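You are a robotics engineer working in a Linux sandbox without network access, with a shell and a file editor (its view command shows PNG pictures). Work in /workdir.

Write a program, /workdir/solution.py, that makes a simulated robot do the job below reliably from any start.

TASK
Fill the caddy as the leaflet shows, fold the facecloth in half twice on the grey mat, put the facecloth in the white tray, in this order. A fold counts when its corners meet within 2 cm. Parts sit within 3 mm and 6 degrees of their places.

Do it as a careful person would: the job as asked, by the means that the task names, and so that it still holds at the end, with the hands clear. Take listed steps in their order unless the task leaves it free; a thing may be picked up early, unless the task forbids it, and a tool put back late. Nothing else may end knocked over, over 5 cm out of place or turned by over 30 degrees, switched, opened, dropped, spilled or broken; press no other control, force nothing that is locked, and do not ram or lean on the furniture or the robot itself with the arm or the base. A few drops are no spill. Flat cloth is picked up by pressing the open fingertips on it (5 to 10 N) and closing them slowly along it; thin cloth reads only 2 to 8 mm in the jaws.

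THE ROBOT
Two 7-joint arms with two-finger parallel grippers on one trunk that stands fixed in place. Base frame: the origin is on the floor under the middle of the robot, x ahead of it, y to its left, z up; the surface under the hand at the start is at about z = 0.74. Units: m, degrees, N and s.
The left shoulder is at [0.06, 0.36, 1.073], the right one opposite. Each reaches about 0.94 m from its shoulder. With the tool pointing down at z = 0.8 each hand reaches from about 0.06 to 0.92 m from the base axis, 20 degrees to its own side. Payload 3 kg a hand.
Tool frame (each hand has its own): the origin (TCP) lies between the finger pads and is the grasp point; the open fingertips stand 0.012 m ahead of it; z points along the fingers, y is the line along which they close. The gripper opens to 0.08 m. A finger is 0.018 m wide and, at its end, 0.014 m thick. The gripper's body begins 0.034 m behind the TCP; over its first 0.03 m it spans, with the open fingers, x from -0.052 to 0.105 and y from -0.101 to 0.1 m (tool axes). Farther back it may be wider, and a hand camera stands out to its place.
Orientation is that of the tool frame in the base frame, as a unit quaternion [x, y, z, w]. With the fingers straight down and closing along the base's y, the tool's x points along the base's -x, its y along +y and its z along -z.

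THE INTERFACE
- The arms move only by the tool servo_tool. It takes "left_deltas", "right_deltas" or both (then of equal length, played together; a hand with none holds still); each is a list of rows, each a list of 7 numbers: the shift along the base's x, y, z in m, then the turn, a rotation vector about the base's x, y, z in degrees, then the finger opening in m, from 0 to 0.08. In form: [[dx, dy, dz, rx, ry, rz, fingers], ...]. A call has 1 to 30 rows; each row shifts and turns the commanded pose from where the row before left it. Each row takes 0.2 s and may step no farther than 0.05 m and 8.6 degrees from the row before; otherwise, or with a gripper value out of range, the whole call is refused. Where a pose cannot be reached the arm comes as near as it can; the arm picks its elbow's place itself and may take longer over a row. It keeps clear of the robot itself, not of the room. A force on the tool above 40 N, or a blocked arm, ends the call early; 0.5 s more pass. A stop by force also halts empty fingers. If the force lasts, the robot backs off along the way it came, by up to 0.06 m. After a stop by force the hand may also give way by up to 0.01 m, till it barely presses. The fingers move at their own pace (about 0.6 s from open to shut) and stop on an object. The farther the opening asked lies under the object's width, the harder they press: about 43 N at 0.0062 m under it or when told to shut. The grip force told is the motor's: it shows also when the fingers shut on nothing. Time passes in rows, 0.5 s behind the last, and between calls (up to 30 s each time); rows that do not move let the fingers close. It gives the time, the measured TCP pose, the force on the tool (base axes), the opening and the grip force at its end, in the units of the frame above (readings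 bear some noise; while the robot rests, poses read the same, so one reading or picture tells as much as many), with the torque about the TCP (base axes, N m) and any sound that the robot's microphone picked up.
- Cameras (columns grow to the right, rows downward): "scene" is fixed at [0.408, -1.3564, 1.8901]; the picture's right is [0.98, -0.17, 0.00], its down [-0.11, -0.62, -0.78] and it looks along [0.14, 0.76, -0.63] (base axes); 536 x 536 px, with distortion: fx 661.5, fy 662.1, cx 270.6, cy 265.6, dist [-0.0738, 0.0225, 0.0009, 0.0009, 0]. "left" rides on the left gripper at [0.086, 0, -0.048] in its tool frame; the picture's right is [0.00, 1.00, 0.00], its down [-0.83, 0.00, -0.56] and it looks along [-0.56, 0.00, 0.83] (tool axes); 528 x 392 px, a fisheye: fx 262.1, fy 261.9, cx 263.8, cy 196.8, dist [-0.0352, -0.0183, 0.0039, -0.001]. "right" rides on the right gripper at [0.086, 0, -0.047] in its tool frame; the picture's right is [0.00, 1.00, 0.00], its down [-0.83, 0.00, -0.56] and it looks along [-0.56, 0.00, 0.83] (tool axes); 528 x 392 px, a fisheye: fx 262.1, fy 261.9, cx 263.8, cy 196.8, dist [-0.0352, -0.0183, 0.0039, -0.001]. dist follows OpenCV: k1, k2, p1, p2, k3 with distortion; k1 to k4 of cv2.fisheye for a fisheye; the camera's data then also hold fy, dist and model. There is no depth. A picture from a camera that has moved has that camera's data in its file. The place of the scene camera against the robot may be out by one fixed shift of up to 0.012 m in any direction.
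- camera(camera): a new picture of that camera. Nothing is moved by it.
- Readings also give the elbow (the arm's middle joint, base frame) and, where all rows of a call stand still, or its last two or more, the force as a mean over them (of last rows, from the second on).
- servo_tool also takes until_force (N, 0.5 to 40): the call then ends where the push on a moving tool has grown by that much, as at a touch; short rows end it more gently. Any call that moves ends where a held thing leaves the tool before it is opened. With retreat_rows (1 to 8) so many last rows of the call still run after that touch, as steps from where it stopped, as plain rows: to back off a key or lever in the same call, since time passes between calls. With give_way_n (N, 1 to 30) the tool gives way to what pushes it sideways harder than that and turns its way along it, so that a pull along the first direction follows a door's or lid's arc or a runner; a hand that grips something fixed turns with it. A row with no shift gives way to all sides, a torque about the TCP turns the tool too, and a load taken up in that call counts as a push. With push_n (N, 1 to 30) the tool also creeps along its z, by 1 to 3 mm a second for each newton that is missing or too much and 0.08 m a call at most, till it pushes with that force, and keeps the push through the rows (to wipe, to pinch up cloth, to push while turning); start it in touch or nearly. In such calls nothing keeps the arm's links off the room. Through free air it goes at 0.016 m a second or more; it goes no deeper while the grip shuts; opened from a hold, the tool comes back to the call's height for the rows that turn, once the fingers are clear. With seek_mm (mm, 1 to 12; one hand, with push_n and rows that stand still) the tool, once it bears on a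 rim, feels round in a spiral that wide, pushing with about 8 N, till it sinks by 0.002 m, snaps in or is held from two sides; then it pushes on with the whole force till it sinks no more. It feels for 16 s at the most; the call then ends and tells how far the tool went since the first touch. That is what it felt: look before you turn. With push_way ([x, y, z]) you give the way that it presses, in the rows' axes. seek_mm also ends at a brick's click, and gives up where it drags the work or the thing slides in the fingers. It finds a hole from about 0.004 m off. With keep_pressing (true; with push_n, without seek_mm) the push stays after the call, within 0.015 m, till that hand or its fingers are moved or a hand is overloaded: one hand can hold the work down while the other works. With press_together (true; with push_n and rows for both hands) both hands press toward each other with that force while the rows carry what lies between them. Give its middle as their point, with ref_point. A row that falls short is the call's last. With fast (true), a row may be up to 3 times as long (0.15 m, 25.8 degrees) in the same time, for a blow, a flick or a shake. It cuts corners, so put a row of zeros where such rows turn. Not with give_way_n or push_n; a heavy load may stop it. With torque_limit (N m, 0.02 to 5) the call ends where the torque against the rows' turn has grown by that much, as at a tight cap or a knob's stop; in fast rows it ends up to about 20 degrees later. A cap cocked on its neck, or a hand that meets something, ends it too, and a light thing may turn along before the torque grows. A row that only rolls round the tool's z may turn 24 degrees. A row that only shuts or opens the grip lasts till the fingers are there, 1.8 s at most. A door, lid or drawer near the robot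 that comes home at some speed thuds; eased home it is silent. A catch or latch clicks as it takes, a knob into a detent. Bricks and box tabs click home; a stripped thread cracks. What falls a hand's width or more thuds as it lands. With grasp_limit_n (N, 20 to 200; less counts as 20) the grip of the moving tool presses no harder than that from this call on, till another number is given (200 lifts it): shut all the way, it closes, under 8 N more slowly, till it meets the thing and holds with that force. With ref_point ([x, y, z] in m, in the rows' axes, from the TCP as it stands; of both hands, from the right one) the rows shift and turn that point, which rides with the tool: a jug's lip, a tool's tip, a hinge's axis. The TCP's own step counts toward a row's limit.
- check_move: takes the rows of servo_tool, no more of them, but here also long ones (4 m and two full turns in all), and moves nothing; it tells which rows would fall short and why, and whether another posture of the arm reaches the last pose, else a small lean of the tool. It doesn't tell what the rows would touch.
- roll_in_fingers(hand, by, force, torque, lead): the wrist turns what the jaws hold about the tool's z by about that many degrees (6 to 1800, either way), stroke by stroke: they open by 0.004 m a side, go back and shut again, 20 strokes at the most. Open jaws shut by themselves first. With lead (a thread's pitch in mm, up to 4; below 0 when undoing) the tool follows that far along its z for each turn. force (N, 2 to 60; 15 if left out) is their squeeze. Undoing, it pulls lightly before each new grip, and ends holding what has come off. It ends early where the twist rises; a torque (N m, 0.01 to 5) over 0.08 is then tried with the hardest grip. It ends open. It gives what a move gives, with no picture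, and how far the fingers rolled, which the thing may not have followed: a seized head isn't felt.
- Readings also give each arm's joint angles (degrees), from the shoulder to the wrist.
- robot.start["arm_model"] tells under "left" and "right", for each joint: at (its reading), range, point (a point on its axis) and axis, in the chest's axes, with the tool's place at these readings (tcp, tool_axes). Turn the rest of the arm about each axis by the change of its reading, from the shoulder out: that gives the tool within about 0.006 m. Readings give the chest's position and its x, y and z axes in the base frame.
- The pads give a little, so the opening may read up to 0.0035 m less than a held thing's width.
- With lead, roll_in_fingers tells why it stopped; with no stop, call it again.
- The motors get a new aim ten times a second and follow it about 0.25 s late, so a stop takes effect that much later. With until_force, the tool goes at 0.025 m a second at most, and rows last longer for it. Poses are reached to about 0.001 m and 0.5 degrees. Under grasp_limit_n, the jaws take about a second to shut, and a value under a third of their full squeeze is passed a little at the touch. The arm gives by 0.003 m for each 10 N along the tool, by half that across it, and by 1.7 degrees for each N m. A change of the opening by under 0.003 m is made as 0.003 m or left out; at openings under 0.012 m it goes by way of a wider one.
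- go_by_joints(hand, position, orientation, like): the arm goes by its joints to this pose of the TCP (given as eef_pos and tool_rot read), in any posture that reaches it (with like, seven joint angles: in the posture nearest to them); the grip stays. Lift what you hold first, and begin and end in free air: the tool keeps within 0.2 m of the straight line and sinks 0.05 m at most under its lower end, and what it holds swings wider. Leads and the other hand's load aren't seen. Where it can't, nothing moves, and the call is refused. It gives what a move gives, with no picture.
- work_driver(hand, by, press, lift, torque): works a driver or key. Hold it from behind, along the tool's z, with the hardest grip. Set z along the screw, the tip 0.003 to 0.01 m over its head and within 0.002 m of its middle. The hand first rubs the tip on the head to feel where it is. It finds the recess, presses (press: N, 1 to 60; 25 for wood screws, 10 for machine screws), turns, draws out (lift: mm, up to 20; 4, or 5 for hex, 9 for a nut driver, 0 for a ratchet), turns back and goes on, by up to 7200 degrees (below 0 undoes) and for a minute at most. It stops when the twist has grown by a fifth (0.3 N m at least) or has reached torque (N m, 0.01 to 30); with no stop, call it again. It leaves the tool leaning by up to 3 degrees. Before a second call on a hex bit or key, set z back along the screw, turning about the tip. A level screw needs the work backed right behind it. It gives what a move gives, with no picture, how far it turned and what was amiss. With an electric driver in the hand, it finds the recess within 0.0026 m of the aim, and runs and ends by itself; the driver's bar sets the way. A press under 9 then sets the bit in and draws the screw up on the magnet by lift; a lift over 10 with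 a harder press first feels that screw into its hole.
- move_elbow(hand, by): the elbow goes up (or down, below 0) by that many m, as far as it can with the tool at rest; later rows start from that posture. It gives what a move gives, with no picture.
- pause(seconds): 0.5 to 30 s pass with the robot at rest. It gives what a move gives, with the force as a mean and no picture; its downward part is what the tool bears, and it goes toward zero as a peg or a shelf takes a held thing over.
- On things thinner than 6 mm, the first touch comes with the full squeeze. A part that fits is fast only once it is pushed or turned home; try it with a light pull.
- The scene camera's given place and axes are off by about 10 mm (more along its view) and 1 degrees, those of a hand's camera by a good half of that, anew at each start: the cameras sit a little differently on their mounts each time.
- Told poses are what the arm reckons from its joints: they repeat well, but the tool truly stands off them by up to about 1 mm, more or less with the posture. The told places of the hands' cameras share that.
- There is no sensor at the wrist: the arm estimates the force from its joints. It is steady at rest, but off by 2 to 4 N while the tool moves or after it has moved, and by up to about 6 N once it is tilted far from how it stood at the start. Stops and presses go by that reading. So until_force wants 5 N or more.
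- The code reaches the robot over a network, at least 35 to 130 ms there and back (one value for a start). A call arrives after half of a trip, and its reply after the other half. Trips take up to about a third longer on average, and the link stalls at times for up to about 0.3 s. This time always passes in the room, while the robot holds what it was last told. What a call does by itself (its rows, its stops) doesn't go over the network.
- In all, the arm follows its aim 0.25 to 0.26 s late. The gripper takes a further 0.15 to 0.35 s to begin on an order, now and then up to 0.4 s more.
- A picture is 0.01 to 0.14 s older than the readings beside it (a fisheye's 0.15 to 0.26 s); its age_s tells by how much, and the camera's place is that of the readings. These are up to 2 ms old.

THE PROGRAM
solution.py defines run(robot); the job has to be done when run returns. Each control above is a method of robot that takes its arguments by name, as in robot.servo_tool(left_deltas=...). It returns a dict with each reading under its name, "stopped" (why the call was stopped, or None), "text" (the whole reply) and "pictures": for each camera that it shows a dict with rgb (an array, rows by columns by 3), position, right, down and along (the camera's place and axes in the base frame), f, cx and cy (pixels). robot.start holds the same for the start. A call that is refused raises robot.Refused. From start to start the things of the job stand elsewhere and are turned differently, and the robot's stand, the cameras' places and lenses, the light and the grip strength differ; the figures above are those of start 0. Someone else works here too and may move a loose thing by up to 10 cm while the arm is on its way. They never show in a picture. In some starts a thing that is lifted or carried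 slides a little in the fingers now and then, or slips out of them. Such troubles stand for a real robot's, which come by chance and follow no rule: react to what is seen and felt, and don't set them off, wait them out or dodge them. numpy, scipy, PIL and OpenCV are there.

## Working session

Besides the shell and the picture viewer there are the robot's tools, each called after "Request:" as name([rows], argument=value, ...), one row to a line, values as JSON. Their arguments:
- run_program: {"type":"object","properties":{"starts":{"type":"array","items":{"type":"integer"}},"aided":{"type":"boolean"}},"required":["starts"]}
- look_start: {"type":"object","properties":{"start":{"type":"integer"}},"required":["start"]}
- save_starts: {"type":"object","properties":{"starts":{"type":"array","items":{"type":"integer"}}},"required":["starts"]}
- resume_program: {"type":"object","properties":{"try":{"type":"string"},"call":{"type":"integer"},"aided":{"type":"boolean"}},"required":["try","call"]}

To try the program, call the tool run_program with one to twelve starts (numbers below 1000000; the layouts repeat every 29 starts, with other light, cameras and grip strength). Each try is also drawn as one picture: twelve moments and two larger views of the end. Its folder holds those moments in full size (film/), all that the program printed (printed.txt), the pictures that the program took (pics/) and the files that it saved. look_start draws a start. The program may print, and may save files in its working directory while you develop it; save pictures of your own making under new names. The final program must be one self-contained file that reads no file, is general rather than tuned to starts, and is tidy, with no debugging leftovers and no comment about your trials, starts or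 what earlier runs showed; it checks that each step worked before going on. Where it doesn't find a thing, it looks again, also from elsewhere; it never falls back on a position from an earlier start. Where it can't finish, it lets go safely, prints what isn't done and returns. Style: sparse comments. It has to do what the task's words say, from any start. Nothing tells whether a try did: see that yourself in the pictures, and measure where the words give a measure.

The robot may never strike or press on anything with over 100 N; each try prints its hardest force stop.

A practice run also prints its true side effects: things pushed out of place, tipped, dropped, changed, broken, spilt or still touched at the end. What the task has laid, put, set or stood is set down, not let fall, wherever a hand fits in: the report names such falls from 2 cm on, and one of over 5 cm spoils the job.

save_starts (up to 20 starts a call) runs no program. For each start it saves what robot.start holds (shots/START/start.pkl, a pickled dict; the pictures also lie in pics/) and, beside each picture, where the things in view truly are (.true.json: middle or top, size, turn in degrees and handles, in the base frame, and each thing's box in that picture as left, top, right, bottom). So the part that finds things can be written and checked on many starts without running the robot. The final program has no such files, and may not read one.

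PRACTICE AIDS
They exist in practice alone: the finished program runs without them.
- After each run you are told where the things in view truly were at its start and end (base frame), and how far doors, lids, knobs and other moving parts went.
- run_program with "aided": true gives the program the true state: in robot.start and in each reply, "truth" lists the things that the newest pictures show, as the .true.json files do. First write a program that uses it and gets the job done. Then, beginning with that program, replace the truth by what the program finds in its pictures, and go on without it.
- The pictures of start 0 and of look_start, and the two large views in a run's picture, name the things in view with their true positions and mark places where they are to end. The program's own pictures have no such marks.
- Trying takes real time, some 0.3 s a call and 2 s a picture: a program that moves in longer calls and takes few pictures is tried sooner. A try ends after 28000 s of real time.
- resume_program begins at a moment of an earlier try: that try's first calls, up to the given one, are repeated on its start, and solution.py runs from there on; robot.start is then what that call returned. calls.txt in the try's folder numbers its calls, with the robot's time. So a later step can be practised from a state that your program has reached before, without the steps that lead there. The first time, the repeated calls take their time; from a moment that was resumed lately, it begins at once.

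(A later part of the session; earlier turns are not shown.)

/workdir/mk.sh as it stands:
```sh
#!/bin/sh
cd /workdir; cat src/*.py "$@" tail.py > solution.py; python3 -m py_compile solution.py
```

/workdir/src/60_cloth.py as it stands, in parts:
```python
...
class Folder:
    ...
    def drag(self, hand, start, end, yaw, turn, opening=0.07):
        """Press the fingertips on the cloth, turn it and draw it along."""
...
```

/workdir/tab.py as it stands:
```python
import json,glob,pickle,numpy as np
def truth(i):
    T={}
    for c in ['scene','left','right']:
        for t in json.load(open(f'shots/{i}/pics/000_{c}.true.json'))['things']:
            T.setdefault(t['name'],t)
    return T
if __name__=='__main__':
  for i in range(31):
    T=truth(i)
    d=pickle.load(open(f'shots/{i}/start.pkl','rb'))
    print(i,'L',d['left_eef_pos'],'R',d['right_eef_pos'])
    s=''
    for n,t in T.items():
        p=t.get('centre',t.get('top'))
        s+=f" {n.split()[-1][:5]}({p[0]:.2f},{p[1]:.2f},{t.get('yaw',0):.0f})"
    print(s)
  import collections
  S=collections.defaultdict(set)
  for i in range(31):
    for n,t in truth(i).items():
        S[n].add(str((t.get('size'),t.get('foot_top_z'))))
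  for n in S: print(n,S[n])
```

```bash
cd /workdir && cp src/60_cloth.py /tmp/60_cloth_exp.py && cp src_old7/60_cloth.py src/ && diff -r src src_old7; cat src/60_cloth.py
```

```text
# By the number of folds: the size of the cloth's outline and the height of its corners.
CLOTH = {0: ((0.284, 0.301), 0.744), 1: ((0.148, 0.303), 0.748), 2: ((0.15, 0.16), 0.754)}
PRESS = {'push_way': [0, 0, -1]}
# The flap of the second fold is let down this far short of the corners and to one side of them; it then falls on them.
FLAP = (0.0245, -0.004)
# Held off its middle, the folded cloth hangs askew by this many degrees.
SKEW = 9
V = dict(stop=3)


def level(yaw, lean):
    """The right hand with its fingers closing along a bearing, leaning back from it."""
    return leaning(attitude(yaw + 90), -heading(yaw), lean)


class Folder:
    """Folds the facecloth and lays it in the tray."""

    def __init__(self, bench):
        self.bench, self.arms, self.mat = bench, bench.arms, bench.mat.p[:2]
        self.brink = self.mat[0] - 0.185
        self.centre, self.folds, self.misses = self.mat, 0, 0
        self.hem = 180  # the bearing of the side that the first fold leaves open

    def outline(self):
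        """Look down on the cloth, from more sides if need be, and tell from its size how often it is folded."""
        views = []
        for yaw in (0, 60, -60, 0):
            height, back = (0.93, 0.01) if self.folds == 2 and len(views) != 1 else (1.0, 0.066)
            views.append(self.bench.view_from('right', at(self.centre - heading(yaw) * back, height), yaw))
            rough = rough_patch(views, self.centre, 0.747)
            if not rough:
                continue
            self.centre = rough.middle
            self.folds = min(CLOTH, key=lambda folds: abs(np.log(rough.size.prod() / np.prod(CLOTH[folds][0]))))
            size, z = CLOTH[self.folds]
            patch, count = traced_patch(rough, views, z)
            if count == 4:
                trace('outline', self.folds, np.round(patch.corners * 1000, 1).tolist(), patch.size * 1000, patch.yaw)
                truth_cloth(self.folds)
                if abs(np.sort(patch.sides) - np.repeat(size, 2)).max() > 0.03:
                    raise Trouble('the facecloth does not lie neatly')
                self.hem += wrap(patch.yaw + 90 * patch.size.argmin() - self.hem, 180 if self.folds == 1 else 90)
                return patch
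        raise Trouble('the facecloth was not found')

    def look_again(self, patch):
        """The outline as both hands see it from close by; raises if the cloth has been moved."""
        near, _ = traced_patch(patch, [self.arms.look(hand) for hand in HANDS], CLOTH[self.folds][1])
        trace('near', _, np.round((near.corners - patch.corners) * 1000, 1).tolist())
        if not any(0 < shift < 0.012 for shift in np.linalg.norm(near.corners - patch.corners, axis=1)):
            raise Trouble('the facecloth has moved')
        return near

    def hover(self, poses, opening):
        arms = self.arms
        arms.travel({hand: [(at(arms.aim[hand][0], max(arms.aim[hand][0][2], CRUISE)), None, None),
                            (at(p, CRUISE), q, opening), (p, None, None)] for hand, (p, q) in poses.items()},
                    rest=2, grasp_limit_n=200)

    def press(self, places, force):
        """Set the open fingertips on the cloth."""
        z = 0.766 + PLY * self.folds
        self.arms.travel({hand: [(at(p, z + 0.02), None, None)] for hand, p in places.items()})
        self.arms.travel({hand: [(at(p, z), None, None)] for hand, p in places.items()}, step=0.01)
        self.arms.move(dict.fromkeys(places, [(None, None, None)] * 10), push_n=force, **PRESS)

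    def pinch(self, places):
        """Press on the cloth and gather it between the fingers of both hands; if one misses, spread it out again."""
        arms = self.arms
        self.press(places, 9)
        closing = [(None, None, opening) for opening in np.linspace(0.055, 0, 11)[1:]]
        arms.move(dict.fromkeys(HANDS, closing), rest=3, push_n=9, **PRESS)
        arms.move(dict.fromkeys(HANDS, [(None, None, 0)]), rest=2)
        trace('holds', [self.arms.opening(hand) for hand in HANDS])
        if min(arms.opening(hand) for hand in HANDS) < 0.002:
            spreading = [(None, None, opening) for opening in np.linspace(0.025, 0.059, 9)]
            arms.move(dict.fromkeys(HANDS, [(None, None, 0)] * 4), push_n=10, **PRESS)
            arms.move(dict.fromkeys(HANDS, spreading), rest=3, push_n=10, **PRESS)
            arms.move({hand: [(arms.aim[hand][0] + 0.07 * UP, None, None)] for hand in HANDS}, step=0.015)
            raise Trouble('the facecloth was missed')

    def drag(self, hand, start, end, yaw, turn, opening=0.07):
        """Press the fingertips on the cloth, turn it and draw it along."""
        arms, q = self.arms, attitude(yaw + turn)
        self.hover({hand: (at(start, 0.85), attitude(yaw))}, opening)
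        self.press({hand: start}, 8)
        way = [(None, q, None)] * bool(self.folds) + [(at(end, arms.aim[hand][0][2]), q, None)]
        arms.move({hand: way}, step=0.005, push_n=8, **PRESS)
        arms.shift(hand, 0.07 * UP, step=0.015)

    def is_crowded(self, patch):
        """Whether the sides of the flat cloth are too near other things, or too far off, for both hands."""
        others = self.bench.others()
        sides = np.vstack([np.linspace(*patch.corners[pair], 20) for pair in ([0, 3], [1, 2])])
        hands = [attitude(patch.yaw + 90 * SIDE[hand]).apply(hand_points(0.055))
                 + at(patch.ends[hand] - SIDE[hand] * 0.018 * patch.left, 0.755) for hand in HANDS]
        return (gap(np.c_[sides, np.full(len(sides), 0.745)], others).min() < 0.005
                or gap(np.vstack(hands), others).min() < 0.012
                or min(spare_reach(hand, at(patch.ends[hand], 0.755), attitude()) for hand in HANDS) < 0.01)

    def arrange(self, patch):
        """Give the flat cloth room, or draw a ruck out of one of its sides; gives whether there was any need."""
        middle = self.mat + (0, -0.005)
        if self.is_crowded(patch) and (np.linalg.norm(patch.middle - middle) > 0.012 or abs(patch.yaw) > 4):
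            self.centre = middle
            self.drag('right', patch.middle, self.centre, patch.yaw, -patch.yaw)
            return True
        for hand, corner, side in zip(HANDS, patch.corners, patch.sides[::2]):
            missing = CLOTH[0][0][0] - side
            if missing > 0.005:
                start = corner + 0.045 * patch.ahead - 0.025 * SIDE[hand] * patch.left
                self.bench.park('right' if hand == 'left' else 'left')
                self.drag(hand, start, start - (missing + 0.004) * patch.ahead, patch.yaw + 90 * SIDE[hand], 0, 0.02)
                return True
        return False

    def first_fold(self, patch):
        """Lift the cloth by the middles of its sides, so that it hangs in two, and lay it down away from the robot."""
        arms = self.arms

        def grips(patch):
            return {hand: patch.ends[hand] - SIDE[hand] * 0.018 * patch.left - 0.002 * patch.ahead for hand in HANDS}

        for hand in HANDS[::-1]:
            p = grips(patch)[hand] + 0.04 * SIDE[hand] * patch.left
            self.hover({hand: (at(p, 0.9), attitude(patch.yaw + 90 * SIDE[hand]))}, 0.055)
        self.hover({hand: (at(p, 0.82), None) for hand, p in grips(patch).items()}, 0.055)
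        places = grips(self.look_again(patch))
        self.pinch(places)
        arms.travel({hand: [(at(p - SIDE[hand] * 0.003 * patch.left, 0.92), None, None)] for hand, p in places.items()},
                    step=0.012)
        half = np.linalg.norm(places['left'] - places['right']) / 2 - 0.003
        # The way down is shallow at first, so that the hems trail and don't tuck under.
        path = (-0.185, 0.915), (-0.18, 0.893), (-0.11, 0.866), (-0.005, 0.772)
        ways = {hand: [(at(self.mat + (x, SIDE[hand] * half), z), attitude(90 * SIDE[hand]), None) for x, z in path]
                for hand in HANDS}
        arms.travel({hand: way[:1] for hand, way in ways.items()}, step=0.015, rest=3)
        arms.travel({hand: way[1:] for hand, way in ways.items()}, step=0.012, rest=2)
        arms.move(dict.fromkeys(HANDS, [(None, None, 0.035)]), rest=2)
        arms.move({hand: [(arms.aim[hand][0] + (0.02, 0, 0.06), None, None)] for hand in HANDS}, step=0.015)
        self.centre, self.folds, self.hem = self.mat + (-0.05, 0), 1, 180

    def slide_out(self, patch, hem, y, overhang):
        """Turn the folded cloth and slide it till its near end overhangs the table's edge; gives its outline there."""
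        length = patch.size[round((self.hem + 90 - patch.yaw) / 90) % 2]
        end = np.array([self.brink - overhang - min(0.005 * self.misses, 0.01) + length / 2, y])
        for _ in range(5):
            turn, off = wrap(hem - self.hem), patch.corners[2:].mean(0) - end - (length / 2, 0)
            trace('off', turn, off * 1000)
            if abs(turn) < 5 and -0.007 < off[0] < 0.005 and abs(off[1]) < 0.03:
                return patch
            # The cloth lags a little behind the fingers.
            lead = 0.035 * (end - patch.middle) - (0.003, 0)
            self.drag('right', patch.middle, end + lead, -turn / 2, turn + np.clip(0.2 * turn, -3, 3))
            self.centre, self.hem = end, self.hem + turn
            patch = self.outline()
        raise Trouble("the facecloth could not be slid to the table's edge")

    def clamp(self, p, lean):
        """Take all layers of the overhang by their faces; bend them up before squeezing, so that they don't shear."""
        arms, before = self.arms, p - (0.045, 0, 0)
        way_in = [(at(p, 0.95), level(0, 0), 0.08), (at(before, 0.9), level(0, 80), None), (before, None, None)]
        arms.travel({'right': way_in})
        arms.travel({'right': [(p, None, None)]}, step=0.015)
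        arms.move({'right': [(None, None, opening) for opening in np.linspace(0.07, 0.03, 6)]}, rest=1)
        bend = []
        for angle in np.arange(17, 91 - lean, 7):
            cos, sin = heading(angle)
            by = 0.04 * (np.radians(angle) - sin) + 0.016 * (1 - cos), 0, 0.04 * (1 - cos) + 0.012 * sin
            bend.append((p + by, level(0, 90 - angle), None))
        arms.travel({'right': bend}, rest=1)
        arms.go('right', opening=0, rest=4)
        peek(self, 'right', 'clamp', 0)
        if arms.opening('right') < 0.0033 * self.folds or (bend and self.layer_left(p)):
            self.misses += 1
            arms.move({'right': [(None, None, 0.03), *bend[::-1], (p, level(0, 80), 0.08)]}, step=0.015, rest=3)
            arms.move({'right': [(before, None, None), *way_in[1::-1]]}, step=0.02)
            raise Trouble('not all layers of the facecloth were caught')
        self.misses = 0

    def layer_left(self, p):
        """Whether a layer still lies over the table's edge, beside the hand that has bent the others up."""
        points = np.linspace((self.brink - 0.008, p[1] - 0.04), (self.brink - 0.008, p[1] - 0.015), 8)
        share, seen = cloth_seen(self.arms.look('right'), points, TABLE)
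        return (share * seen).mean() > 0.3

    def second_fold(self, patch):
        """Turn the strip so that one end overhangs the table's edge, and bring that end over onto the other."""
        arms = self.arms
        places = np.linspace(self.mat[1], self.mat[1] - 0.095, 20).clip(-0.12)
        spare = [spare_reach('right', np.array([self.brink + 0.262, y + 0.02, 0.8]), attitude()) for y in places]
        patch = self.slide_out(patch, 90, places[np.argmax(np.minimum(spare, 0.01))], 0.035)
        near, far = patch.corners[[0, 3]]
        start, along = np.array([self.brink - 0.016, patch.corners[:2, 1].mean() + 0.02]), unit(far - near)
        aside = np.array([-along[1], along[0]])
        end = far - ((start - near) @ along + FLAP[0]) * along + ((start - near) @ aside + FLAP[1]) * aside

        def within_reach(p, lean):
            leans = (more for more in np.arange(lean, 25) if spare_reach('right', p, level(0, more)) > 0.006)
            return p, level(patch.yaw * (80 - lean) / 40, next(leans, max(lean, 25))), None

        def turning_over(angle):
            p = start + (end - start) * (1 - np.cos(angle)) / 2
            return within_reach(at(p, 0.75 + 0.024 * angle / np.pi + 0.1 * np.sin(angle)), 80 * max(1 - angle / 2.3, 0))

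        self.clamp(at(start, 0.747), 80)
        arms.travel({'right': [turning_over(angle) for angle in np.radians([*range(15, 151, 15), 162, 172, 180])]},
                    step=0.02, rest=2)
        arms.go('right', opening=0.035, rest=3)
        arms.move({'right': [within_reach(at(end + 0.03 * along, 0.814), 0)]}, step=0.012)
        self.centre, self.folds = patch.middle + 0.075 * patch.ahead, 2

    def laying(self, patch, grip):
        """The poses that lay the hanging cloth down square in the middle of the tray, its spine first."""
        tray = self.bench.tray
        outward = bearing(tray.p - shoulder('right'))
        yaw = outward + wrap(tray.yaw - patch.yaw + SKEW - outward, 90)
        flat = tray.p[:2] + spin(yaw - SKEW).apply(at(grip[:2] - patch.middle, 0))[:2]
        length = patch.corners[:, 0].max() - grip[0]
        first = at(flat + (length - 0.036) * heading(yaw), 0.764 + length)
        poses = []
        for p in np.linspace(first, at(flat + 0.006 * heading(yaw), 0.785), 9):
            lean = next((lean for lean in range(45, 30, -1) if p[2] + heading(lean) @ (0.034, -0.102) > 0.772), 30)
            q = level(yaw, lean)
            poses.append((p - at(heading(outward), 0) * max(0, 0.005 - spare_reach('right', p, q)), q, None))
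        return poses, yaw

    def into_tray(self, patch):
        """Slide the open end over the table's edge, take it there and lay the cloth in the tray."""
        arms, bench, tray = self.arms, self.bench, self.bench.tray
        bench.track_tray([bench.view_from('right', at(tray.p + (-0.06, 0.03, 0), 0.95))])
        # Well to the left of the shoulder, the wrist can tilt all the way without flipping over.
        patch = self.slide_out(patch, -90, -0.04, 0.045)
        near = patch.corners[:2].mean(0)
        grip = np.array([min(self.brink - 0.016, near[0] + 0.03), near[1] - 0.03, 0.75])
        self.clamp(grip, 10)
        high = self.laying(patch, grip)[0][0][0][2] + 0.055
        way_up = [(grip + (0.035, 0, 0.07), None, None), (at(grip + (0.08, 0, 0), high), level(0, 0), None)]
        arms.travel({'right': way_up}, step=0.012, rest=2)
        for _ in range(3):
            (poses, yaw), planned = self.laying(patch, grip), tray.copy()
            over = at(tray.p[:2] - 0.06 * heading(yaw), high)
            arms.travel({'right': [(over, level(yaw, 10), None)]}, step=0.02, rest=2)
            bench.track_tray([arms.look('right')])
            trace('tray', tray.support, (tray.p - planned.p) * 1000, wrap(tray.yaw - planned.yaw, 90))
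            if np.linalg.norm(tray.p - planned.p) < 0.02:
                break
        if arms.opening('right') < 0.006:
            raise Trouble('the facecloth slipped')
        poses, yaw = self.laying(patch, grip)
        arms.travel({'right': [(at(poses[0][0], high), poses[0][1], None)]}, step=0.02, rest=3)
        arms.travel({'right': poses}, step=0.01, rest=1)
        peek(self, 'right', 'laid', yaw)
        arms.move({'right': [(None, None, opening) for opening in np.linspace(0.02, 0.04, 4)]}, rest=2)
        arms.shift('right', -0.06 * arms.aim['right'][1].apply(UP), step=0.01)
        arms.go('right', at(arms.aim['right'][0], 0.93), level(yaw, 0))
        self.centre = tray.p[:2]

    def is_in_tray(self):
        tray = self.bench.tray
        if np.linalg.norm(self.centre - tray.p[:2]) > 0.05:
            return False
        views = [self.bench.view_from('right', at(tray.p[:2] - 0.02 * heading(yaw), 0.93), yaw) for yaw in (0, 50)]
        patch = rough_patch(views, tray.p, 0.755)
        self.bench.track_tray(views)
        if patch: trace('outline', 2, np.round(patch.corners * 1000, 1).tolist(), patch.size * 1000, patch.yaw, 'IN', (patch.middle - tray.p[:2]) * 1000, tray.yaw)
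        truth_cloth(2)
        if patch and patch.size.max() > 0.18:
            raise Trouble('the facecloth does not lie neatly')
        return bool(patch) and np.linalg.norm(patch.middle - tray.p[:2]) < 0.03

    def fold_and_stow(self):
        bench = self.bench
        for attempt in range(V.get('n', 12)):
            bench.park('left')
            if self.arms.is_twisted('right'):
                bench.park('right')
            if self.is_in_tray():
                return
            patch = self.outline()
            if self.folds >= V['stop']: return
            try:
                if self.folds or attempt > 4 or not self.arrange(patch):
                    (self.first_fold, self.second_fold, self.into_tray)[self.folds](patch)
            except Trouble as trouble:
                trace('TROUBLE', trouble)
                if V.get('quit'): return
                bench.let_go()
        raise Trouble('the facecloth could not be taken')
```

```bash
cd /workdir && ls runs/106_start413* ; cat runs/106_start413/out.txt 2>/dev/null | tail -60; cat mkx2.py; cat final.py
```

```text
calls.txt
film
film.png
log.pkl
out.txt
pics
printed.txt
solution.py
63.7   pic 12 call 30 look_again 
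63.7   pic 13 call 31 look_again 
63.7 near 4 [[1.1, 0.0], [-1.4, 1.1], [2.1, 0.3], [0.6, 1.1]]
68.5   call 34 press l [0.7122, -0.0682, 0.7556] F[-2.1, 0.9, 8.8] op0.055 g0.0 r [0.7119, -0.3322, 0.755] F[-2.5, -0.9, 8.9] op0.055 g0.1 
76.7   call 35 pinch l [0.7137, -0.0685, 0.7556] F[0.2, -0.3, 8.9] op0.0081 g6.1 r [0.713, -0.3318, 0.7549] F[-0.2, 1.4, 7.8] op0.0072 g6.3 
77.8 holds [0.0081, 0.0072]
101.3   pic 14 call 44 outline 
101.3 outline 1 [[569.1, -5.2], [568.0, -306.8], [713.3, -315.5], [716.5, -12.6]] [146.6 302.2] -1.296
101.3 ## 1 [[570, -6], [570, -307], [574, -309], [582, -9]] top 0.759 0.53
101.3 off -88.704 [-61.2 -44. ]
108.5   call 48 press r [0.6421, -0.1597, 0.7587] F[-2.6, -0.4, 6.7] op0.0699 g0.1 
113.6   call 49 drag r [0.6226, -0.1208, 0.758] F[1.0, -3.7, 8.7] op0.0699 g0.1 
117.9   pic 15 call 52 outline 
117.9 outline 1 [[479.4, -60.8], [481.1, -195.2], [776.6, -189.9], [776.2, -46.4]] [296.3 138.9] 1.436
117.9 ## 1 [[777, -45], [480, -59], [480, -64], [774, -57]] top 0.759 0.5
117.9 off -1.436 [0.4 1.9]
131.5   pic 16 call 58 peek 
131.5 %% clamp 1 [[284, 61, 1], [-17, 48, -2], [-19, 39, -6], [280, 50, -5]] 5.3 27.1 1.3 16
134.6 @@ top [[778, -46, 749], [477, -59, 746], [475, -68, 742], [774, -57, 743]] [617.2, -103.3, 863.1] 5.2
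138.0 @@ down [[778, -46, 749], [477, -59, 746], [475, -68, 742], [774, -57, 743]] [740.7, -99.2, 774.8] 5.1
139.3 @@ end [[778, -46, 749], [477, -59, 746], [475, -68, 742], [774, -57, 743]] [746.5, -98.8, 774.3] 5.1
141.1 @@ open [[778, -46, 749], [477, -59, 746], [475, -68, 742], [774, -57, 743]] [746.4, -98.8, 774.3] 35.1
142.7 @@ away [[778, -46, 749], [477, -59, 746], [475, -68, 742], [774, -57, 743]] [776.3, -97.6, 814.5] 35.1
146.6   pic 17 call 65 outline 
146.6 outline 2 [[628.2, -41.3], [628.4, -183.9], [786.7, -190.4], [781.7, -47.5]] [156.  142.8] -0.724
146.6 ## 2 [[781, -45], [782, -48], [770, -52], [778, -57]] top 0.772 0.28
149.7   pic 18 call 67 into_tray 
149.7 off -179.276 [164.3 -78.9]
158.1   call 71 press r [0.7071, -0.1163, 0.766] F[-1.7, -1.5, 7.1] op0.0696 g0.0 
164.7   call 72 drag r [0.6862, -0.1072, 0.765] F[4.0, -1.0, 7.2] op0.0693 g0.1 
171.2   call 73 drag r [0.5509, -0.0466, 0.7653] F[2.8, -2.0, 6.6] op0.0696 g0.1 
172.6   call 74 drag r [0.5325, -0.0395, 0.7639] F[2.7, -2.5, 6.9] op0.0698 g0.5 
178.1   pic 19 call 77 outline 
178.1 outline 2 [[461.3, 22.7], [468.0, -102.7], [618.3, -111.2], [606.0, 27.5]] [147.5 132.4] 1.571
178.1 ## 2 [[476, -113], [471, -110], [477, -105], [485, -102]] top 0.769 0.26
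178.1 off -1.571 [-7.7 -1.8]
184.5   call 81 press r [0.5387, -0.0403, 0.7659] F[-1.5, -1.0, 7.3] op0.0696 g0.3 
185.4   call 82 drag r [0.5395, -0.04, 0.7658] F[-0.2, -0.8, 7.1] op0.0696 g0.0 
188.7   pic 20 call 85 outline 
188.7 outline 2 [[462.1, 25.2], [466.4, -100.0], [616.0, -113.0], [607.4, 28.0]] [147.5 133.3] 0.286
188.7 ## 2 [[475, -110], [469, -107], [475, -103], [483, -100]] top 0.77 0.26
188.7 off -0.286 [-8.2 -2.5]
195.1   call 89 press r [0.5388, -0.039, 0.7666] F[-2.9, -0.6, 6.3] op0.0696 g0.3 
196.1   call 90 drag r [0.5387, -0.0393, 0.7662] F[-2.3, 1.2, 6.4] op0.0696 g0.1 
199.3   pic 21 call 93 outline 
199.3 outline 2 [[461.3, 24.5], [465.7, -99.7], [615.0, -113.5], [607.1, 28.0]] [147.7 133. ] 0.194
199.3 ## 2 [[475, -110], [469, -107], [474, -104], [483, -99]] top 0.77 0.26
199.3 off -0.194 [-8.8 -2.8]
205.8   call 97 press r [0.5382, -0.0399, 0.7664] F[-2.7, -0.5, 6.9] op0.0696 g0.2 
206.7   call 98 drag r [0.5382, -0.0399, 0.7663] F[-2.9, -0.5, 7.3] op0.0696 g0.3 
210.0   pic 22 call 101 outline 
210.0 outline 2 [[461.3, 24.6], [465.8, -98.9], [613.9, -114.1], [607.6, 28.1]] [147.4 133. ] -0.089
210.0 ## 2 [[475, -110], [469, -106], [473, -103], [483, -99]] top 0.77 0.26
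210.0 off 0.089 [-9.1 -3. ]
216.4   call 105 press r [0.5375, -0.0396, 0.7672] F[-2.3, -0.7, 5.7] op0.0696 g0.2 
217.3   call 106 drag r [0.5384, -0.0392, 0.7663] F[-2.3, 0.3, 5.6] op0.0696 g0.2 
220.6   pic 23 call 109 outline 
220.6 outline 2 [[460.4, 23.5], [466.1, -99.9], [614.4, -113.6], [606.8, 28.6]] [147.4 133. ] 0.475
220.6 ## 2 [[476, -111], [469, -107], [474, -104], [483, -100]] top 0.77 0.26
220.6 TROUBLE the facecloth could not be slid to the table's edge
# usage: mk({start: overrides}) ; the start is recognised by the order of tray place and a hash-free key (scene picture mean)
import os,pickle,numpy as np
from tab import truth as truth0
HOOK='''

def truth_cloth(tag):
    t=[t for t in _LOG[-1]['truth'] or [] if t['name']=='facecloth']
    if not t: return
    t=t[0]; c=np.array(t['own_corners'])[:,:2]
    trace('##',tag,np.round(c*1000).astype(int).tolist(),'top',t['top_z'],t['lies_open'])
def where(F,tag):
    t=[t for t in _LOG[-1]['truth'] or [] if t['name']=='facecloth']
    if t: trace('@@',tag,np.round(np.array(t[0]['own_corners'])*1000).astype(int).tolist(),np.round(F.arms.pose('right')[0]*1000,1).tolist(),round(F.arms.opening('right')*1000,1))
def snap(F):
    if V.get('snap'): F.arms.robot.r.camera(camera='scene')
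def peek(F,hand,tag,yaw,look=True):
    if look: F.arms.look(hand)
    t=[t for t in _LOG[-1]['truth'] or [] if t['name']=='facecloth']
    if not t: return
    t=t[0]; c=np.array(t['own_corners']); p,q=F.arms.pose(hand)
    trace('%%',tag,F.folds,np.round(spin(-yaw).apply(c-p)*1000).astype(int).tolist(),round(F.arms.opening(hand)*1000,1),F.arms.state[hand+'_grip_force'],F.arms.state[hand+'_contact_force'][2],len(_LOG)-1)
'''
def mk(variants, full=False, base=dict(sy=-0.02), extra=''):
    """variants: {layout: [dicts]} or list; picked by the try's folder name if it can be seen"""
    src=HOOK+'''
TAB=%r
_run0=run
def run(robot):
    V.update(%r)
    t=[t for t in robot.start.get('truth') or [] if t['name']=='tray']
    v=min(TAB.items(),key=lambda kv:np.hypot(*np.subtract(kv[0],t[0]['top'][:2])))[1] if t and TAB else {}
    V.update(v); trace('VAR',str(v).replace(' ','').replace("'",''))
    if not %r: Filler.fill=lambda s: None
    _run0(robot)
'''%({tuple(truth0(s%29)['tray']['top'][:2]):v for s,v in variants.items()},base,full)+extra
    open('xc.py','w').write(src); os.system('./mk.sh xc.py')
import glob,re,subprocess
out=[]
for f in sorted(glob.glob('src/*.py')):
    for l in open(f):
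        s=l.strip()
        if re.match(r"(if patch: )?(trace|truth_cloth|peek)\(",s) or s.startswith(('V = dict','if self.folds >= V','if V.get(')): continue
        out.append(l.replace("V.get('n', 12)","12"))
src=''.join(out)
V=eval(re.search(r'^V = (.*)',open('src/60_cloth.py').read(),re.M).group(1))
src=re.sub(r"V\['(\w+)'\]",lambda m:repr(V[m.group(1)]),src)
src=src.replace("except Trouble as trouble:\n                self.recover","except Trouble:\n                self.recover").replace("except Trouble as trouble:\n                bench.let_go","except Trouble:\n                bench.let_go")
assert not re.search(r"\b(trace|truth|peek|V)\b",src), re.findall(r".*\b(?:trace|truth|peek|V)\b.*",src)
open('solution.py','w').write(src); open('final_solution.py','w').write(src)
compile(src,'s','exec')
for i,l in enumerate(src.split('\n')):
    if len(l)>120: print('long',i+1,len(l),l.strip()[:60])
print(len(src.split('\n')),'lines')
```

```bash
cd /workdir && python3 - <<'E'
s=open('src/60_cloth.py').read()
old=s[s.index("            # The cloth lags a little behind the fingers.\n"):s.index("            self.centre, self.hem = end, self.hem + turn")]
new='''            shift = end - patch.middle if abs(turn) > 20 else -off
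            # The cloth lags a little behind the fingers.
            goal = patch.middle + 1.035 * shift - (0.003, 0)
            self.drag('right', patch.middle, goal, -turn / 2, turn + np.clip(0.2 * turn, -3, 3))
'''
s=s.replace(old,new)
s=s.replace("        for _ in range(5):\n            turn, off","        for attempt in range(5):\n            turn, off")
s=s.replace("-0.007 < off[0] < 0.005","-0.006 - 0.0015 * attempt < off[0] < 0.005")
s=s.replace("FLAP = (0.0245, -0.004)","FLAP = (0.0255, -0.003)")
open('src/60_cloth.py','w').write(s)
E
diff src/60_cloth.py src_old7/60_cloth.py; python3 -c "from mkx2 import mk; mk({},base=dict(stop=3,quit=1,n=6))"; cat sd.py; grep -h " off " runs/09[89]_*/out.txt runs/10[0-6]_*/out.txt | awk '{print $3,$4,$5,$6}' | tr -d '[]' | awk '($1<5 && $1>-5){print int($2)}' | sort -n | uniq -c
```

```text
7c7
< FLAP = (0.0255, -0.003)
---
> FLAP = (0.0245, -0.004)
150c150
<         for attempt in range(5):
---
>         for _ in range(5):
153c153
<             if abs(turn) < 5 and -0.006 - 0.0015 * attempt < off[0] < 0.005 and abs(off[1]) < 0.03:
---
>             if abs(turn) < 5 and -0.007 < off[0] < 0.005 and abs(off[1]) < 0.03:
155d154
<             shift = end - patch.middle if abs(turn) > 20 else -off
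157,158c156,157
<             goal = patch.middle + 1.035 * shift - (0.003, 0)
<             self.drag('right', patch.middle, goal, -turn / 2, turn + np.clip(0.2 * turn, -3, 3))
---
>             lead = 0.035 * (end - patch.middle) - (0.003, 0)
>             self.drag('right', patch.middle, end + lead, -turn / 2, turn + np.clip(0.2 * turn, -3, 3))
import glob,sys,re,numpy as np
# corners in the frame of the stack: x from the open side to the first fold, y from the spine to the open end; relative to the bottom corner c3
for r in sys.argv[1:]:
  for d in sorted(glob.glob(f'runs/{int(r):03d}_*'),key=lambda d:int(d.split('start')[1])):
    o=d.split('start')[1]
    for l in open(d+'/out.txt'):
        w=l.split()
        if len(w)<2: continue
        if w[1]=='VAR': o+=' '+w[2].replace(':0.',':.').replace('-0.','-.').strip('{}')
        if w[1]=='outline': P=np.array(eval(l[l.index('[['):l.index(']]')+2])); tray=l[l.index('IN')+3:].split(']')[0].strip('[ ').split() if ' IN ' in l else None
        if w[1]=='%%' and w[2] in ('over','clamp') :
            c=np.array(eval(l[l.index('[['):l.index(']]')+2]))
            if w[2]=="over": o+=" OV(%d,%d)"%(c[1][1]-c[2][1],c[2][0]-c[1][0])
            else: o+=' op%s'%w[-4]
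        if w[1]=='##' and w[2]!='0':
            c=np.array(eval(l[l.index('[['):l.index(']]')+2]))
            if w[2]=='1': o+=' L%d,%d R%d,%d'%(*(c[0]-c[3]),*(c[1]-c[2]))
            else:
                k=np.argmin(np.linalg.norm(P-c.mean(0),axis=1)); e=P[k-1]-P[k]+P[k-2]-P[k-3]; a=np.arctan2(e[1],e[0])
                R=np.array([[np.cos(a),-np.sin(a)],[np.sin(a),np.cos(a)]]); m=np.round((c-c[3])@R).astype(int)
                o+=('\n    TRAY(%s)'%','.join(str(round(float(x))) for x in tray) if tray else '')+' =(%d,%d)(%d,%d)(%d,%d)M%.0f t%s'%(*m[0],*m[1],*m[2],max(np.linalg.norm(a-b) for a in c for b in c),w[-2][3:].ljust(2,'0'))
        if (w[1]=='TROUBLE' and ('facecloth' in l or ' L' in o)) or 'Error' in l or 'Trouble:' in l or 'Refused' in l: o+=' !!'+l.strip()[-60:]
    print(o[-330:])
      1 -9
      2 -8
      1 -7
      1 -6
      1 -4
      7 -3
     10 -2
     11 -1
     24 0
     15 1
     17 2
     10 3
      5 4
```

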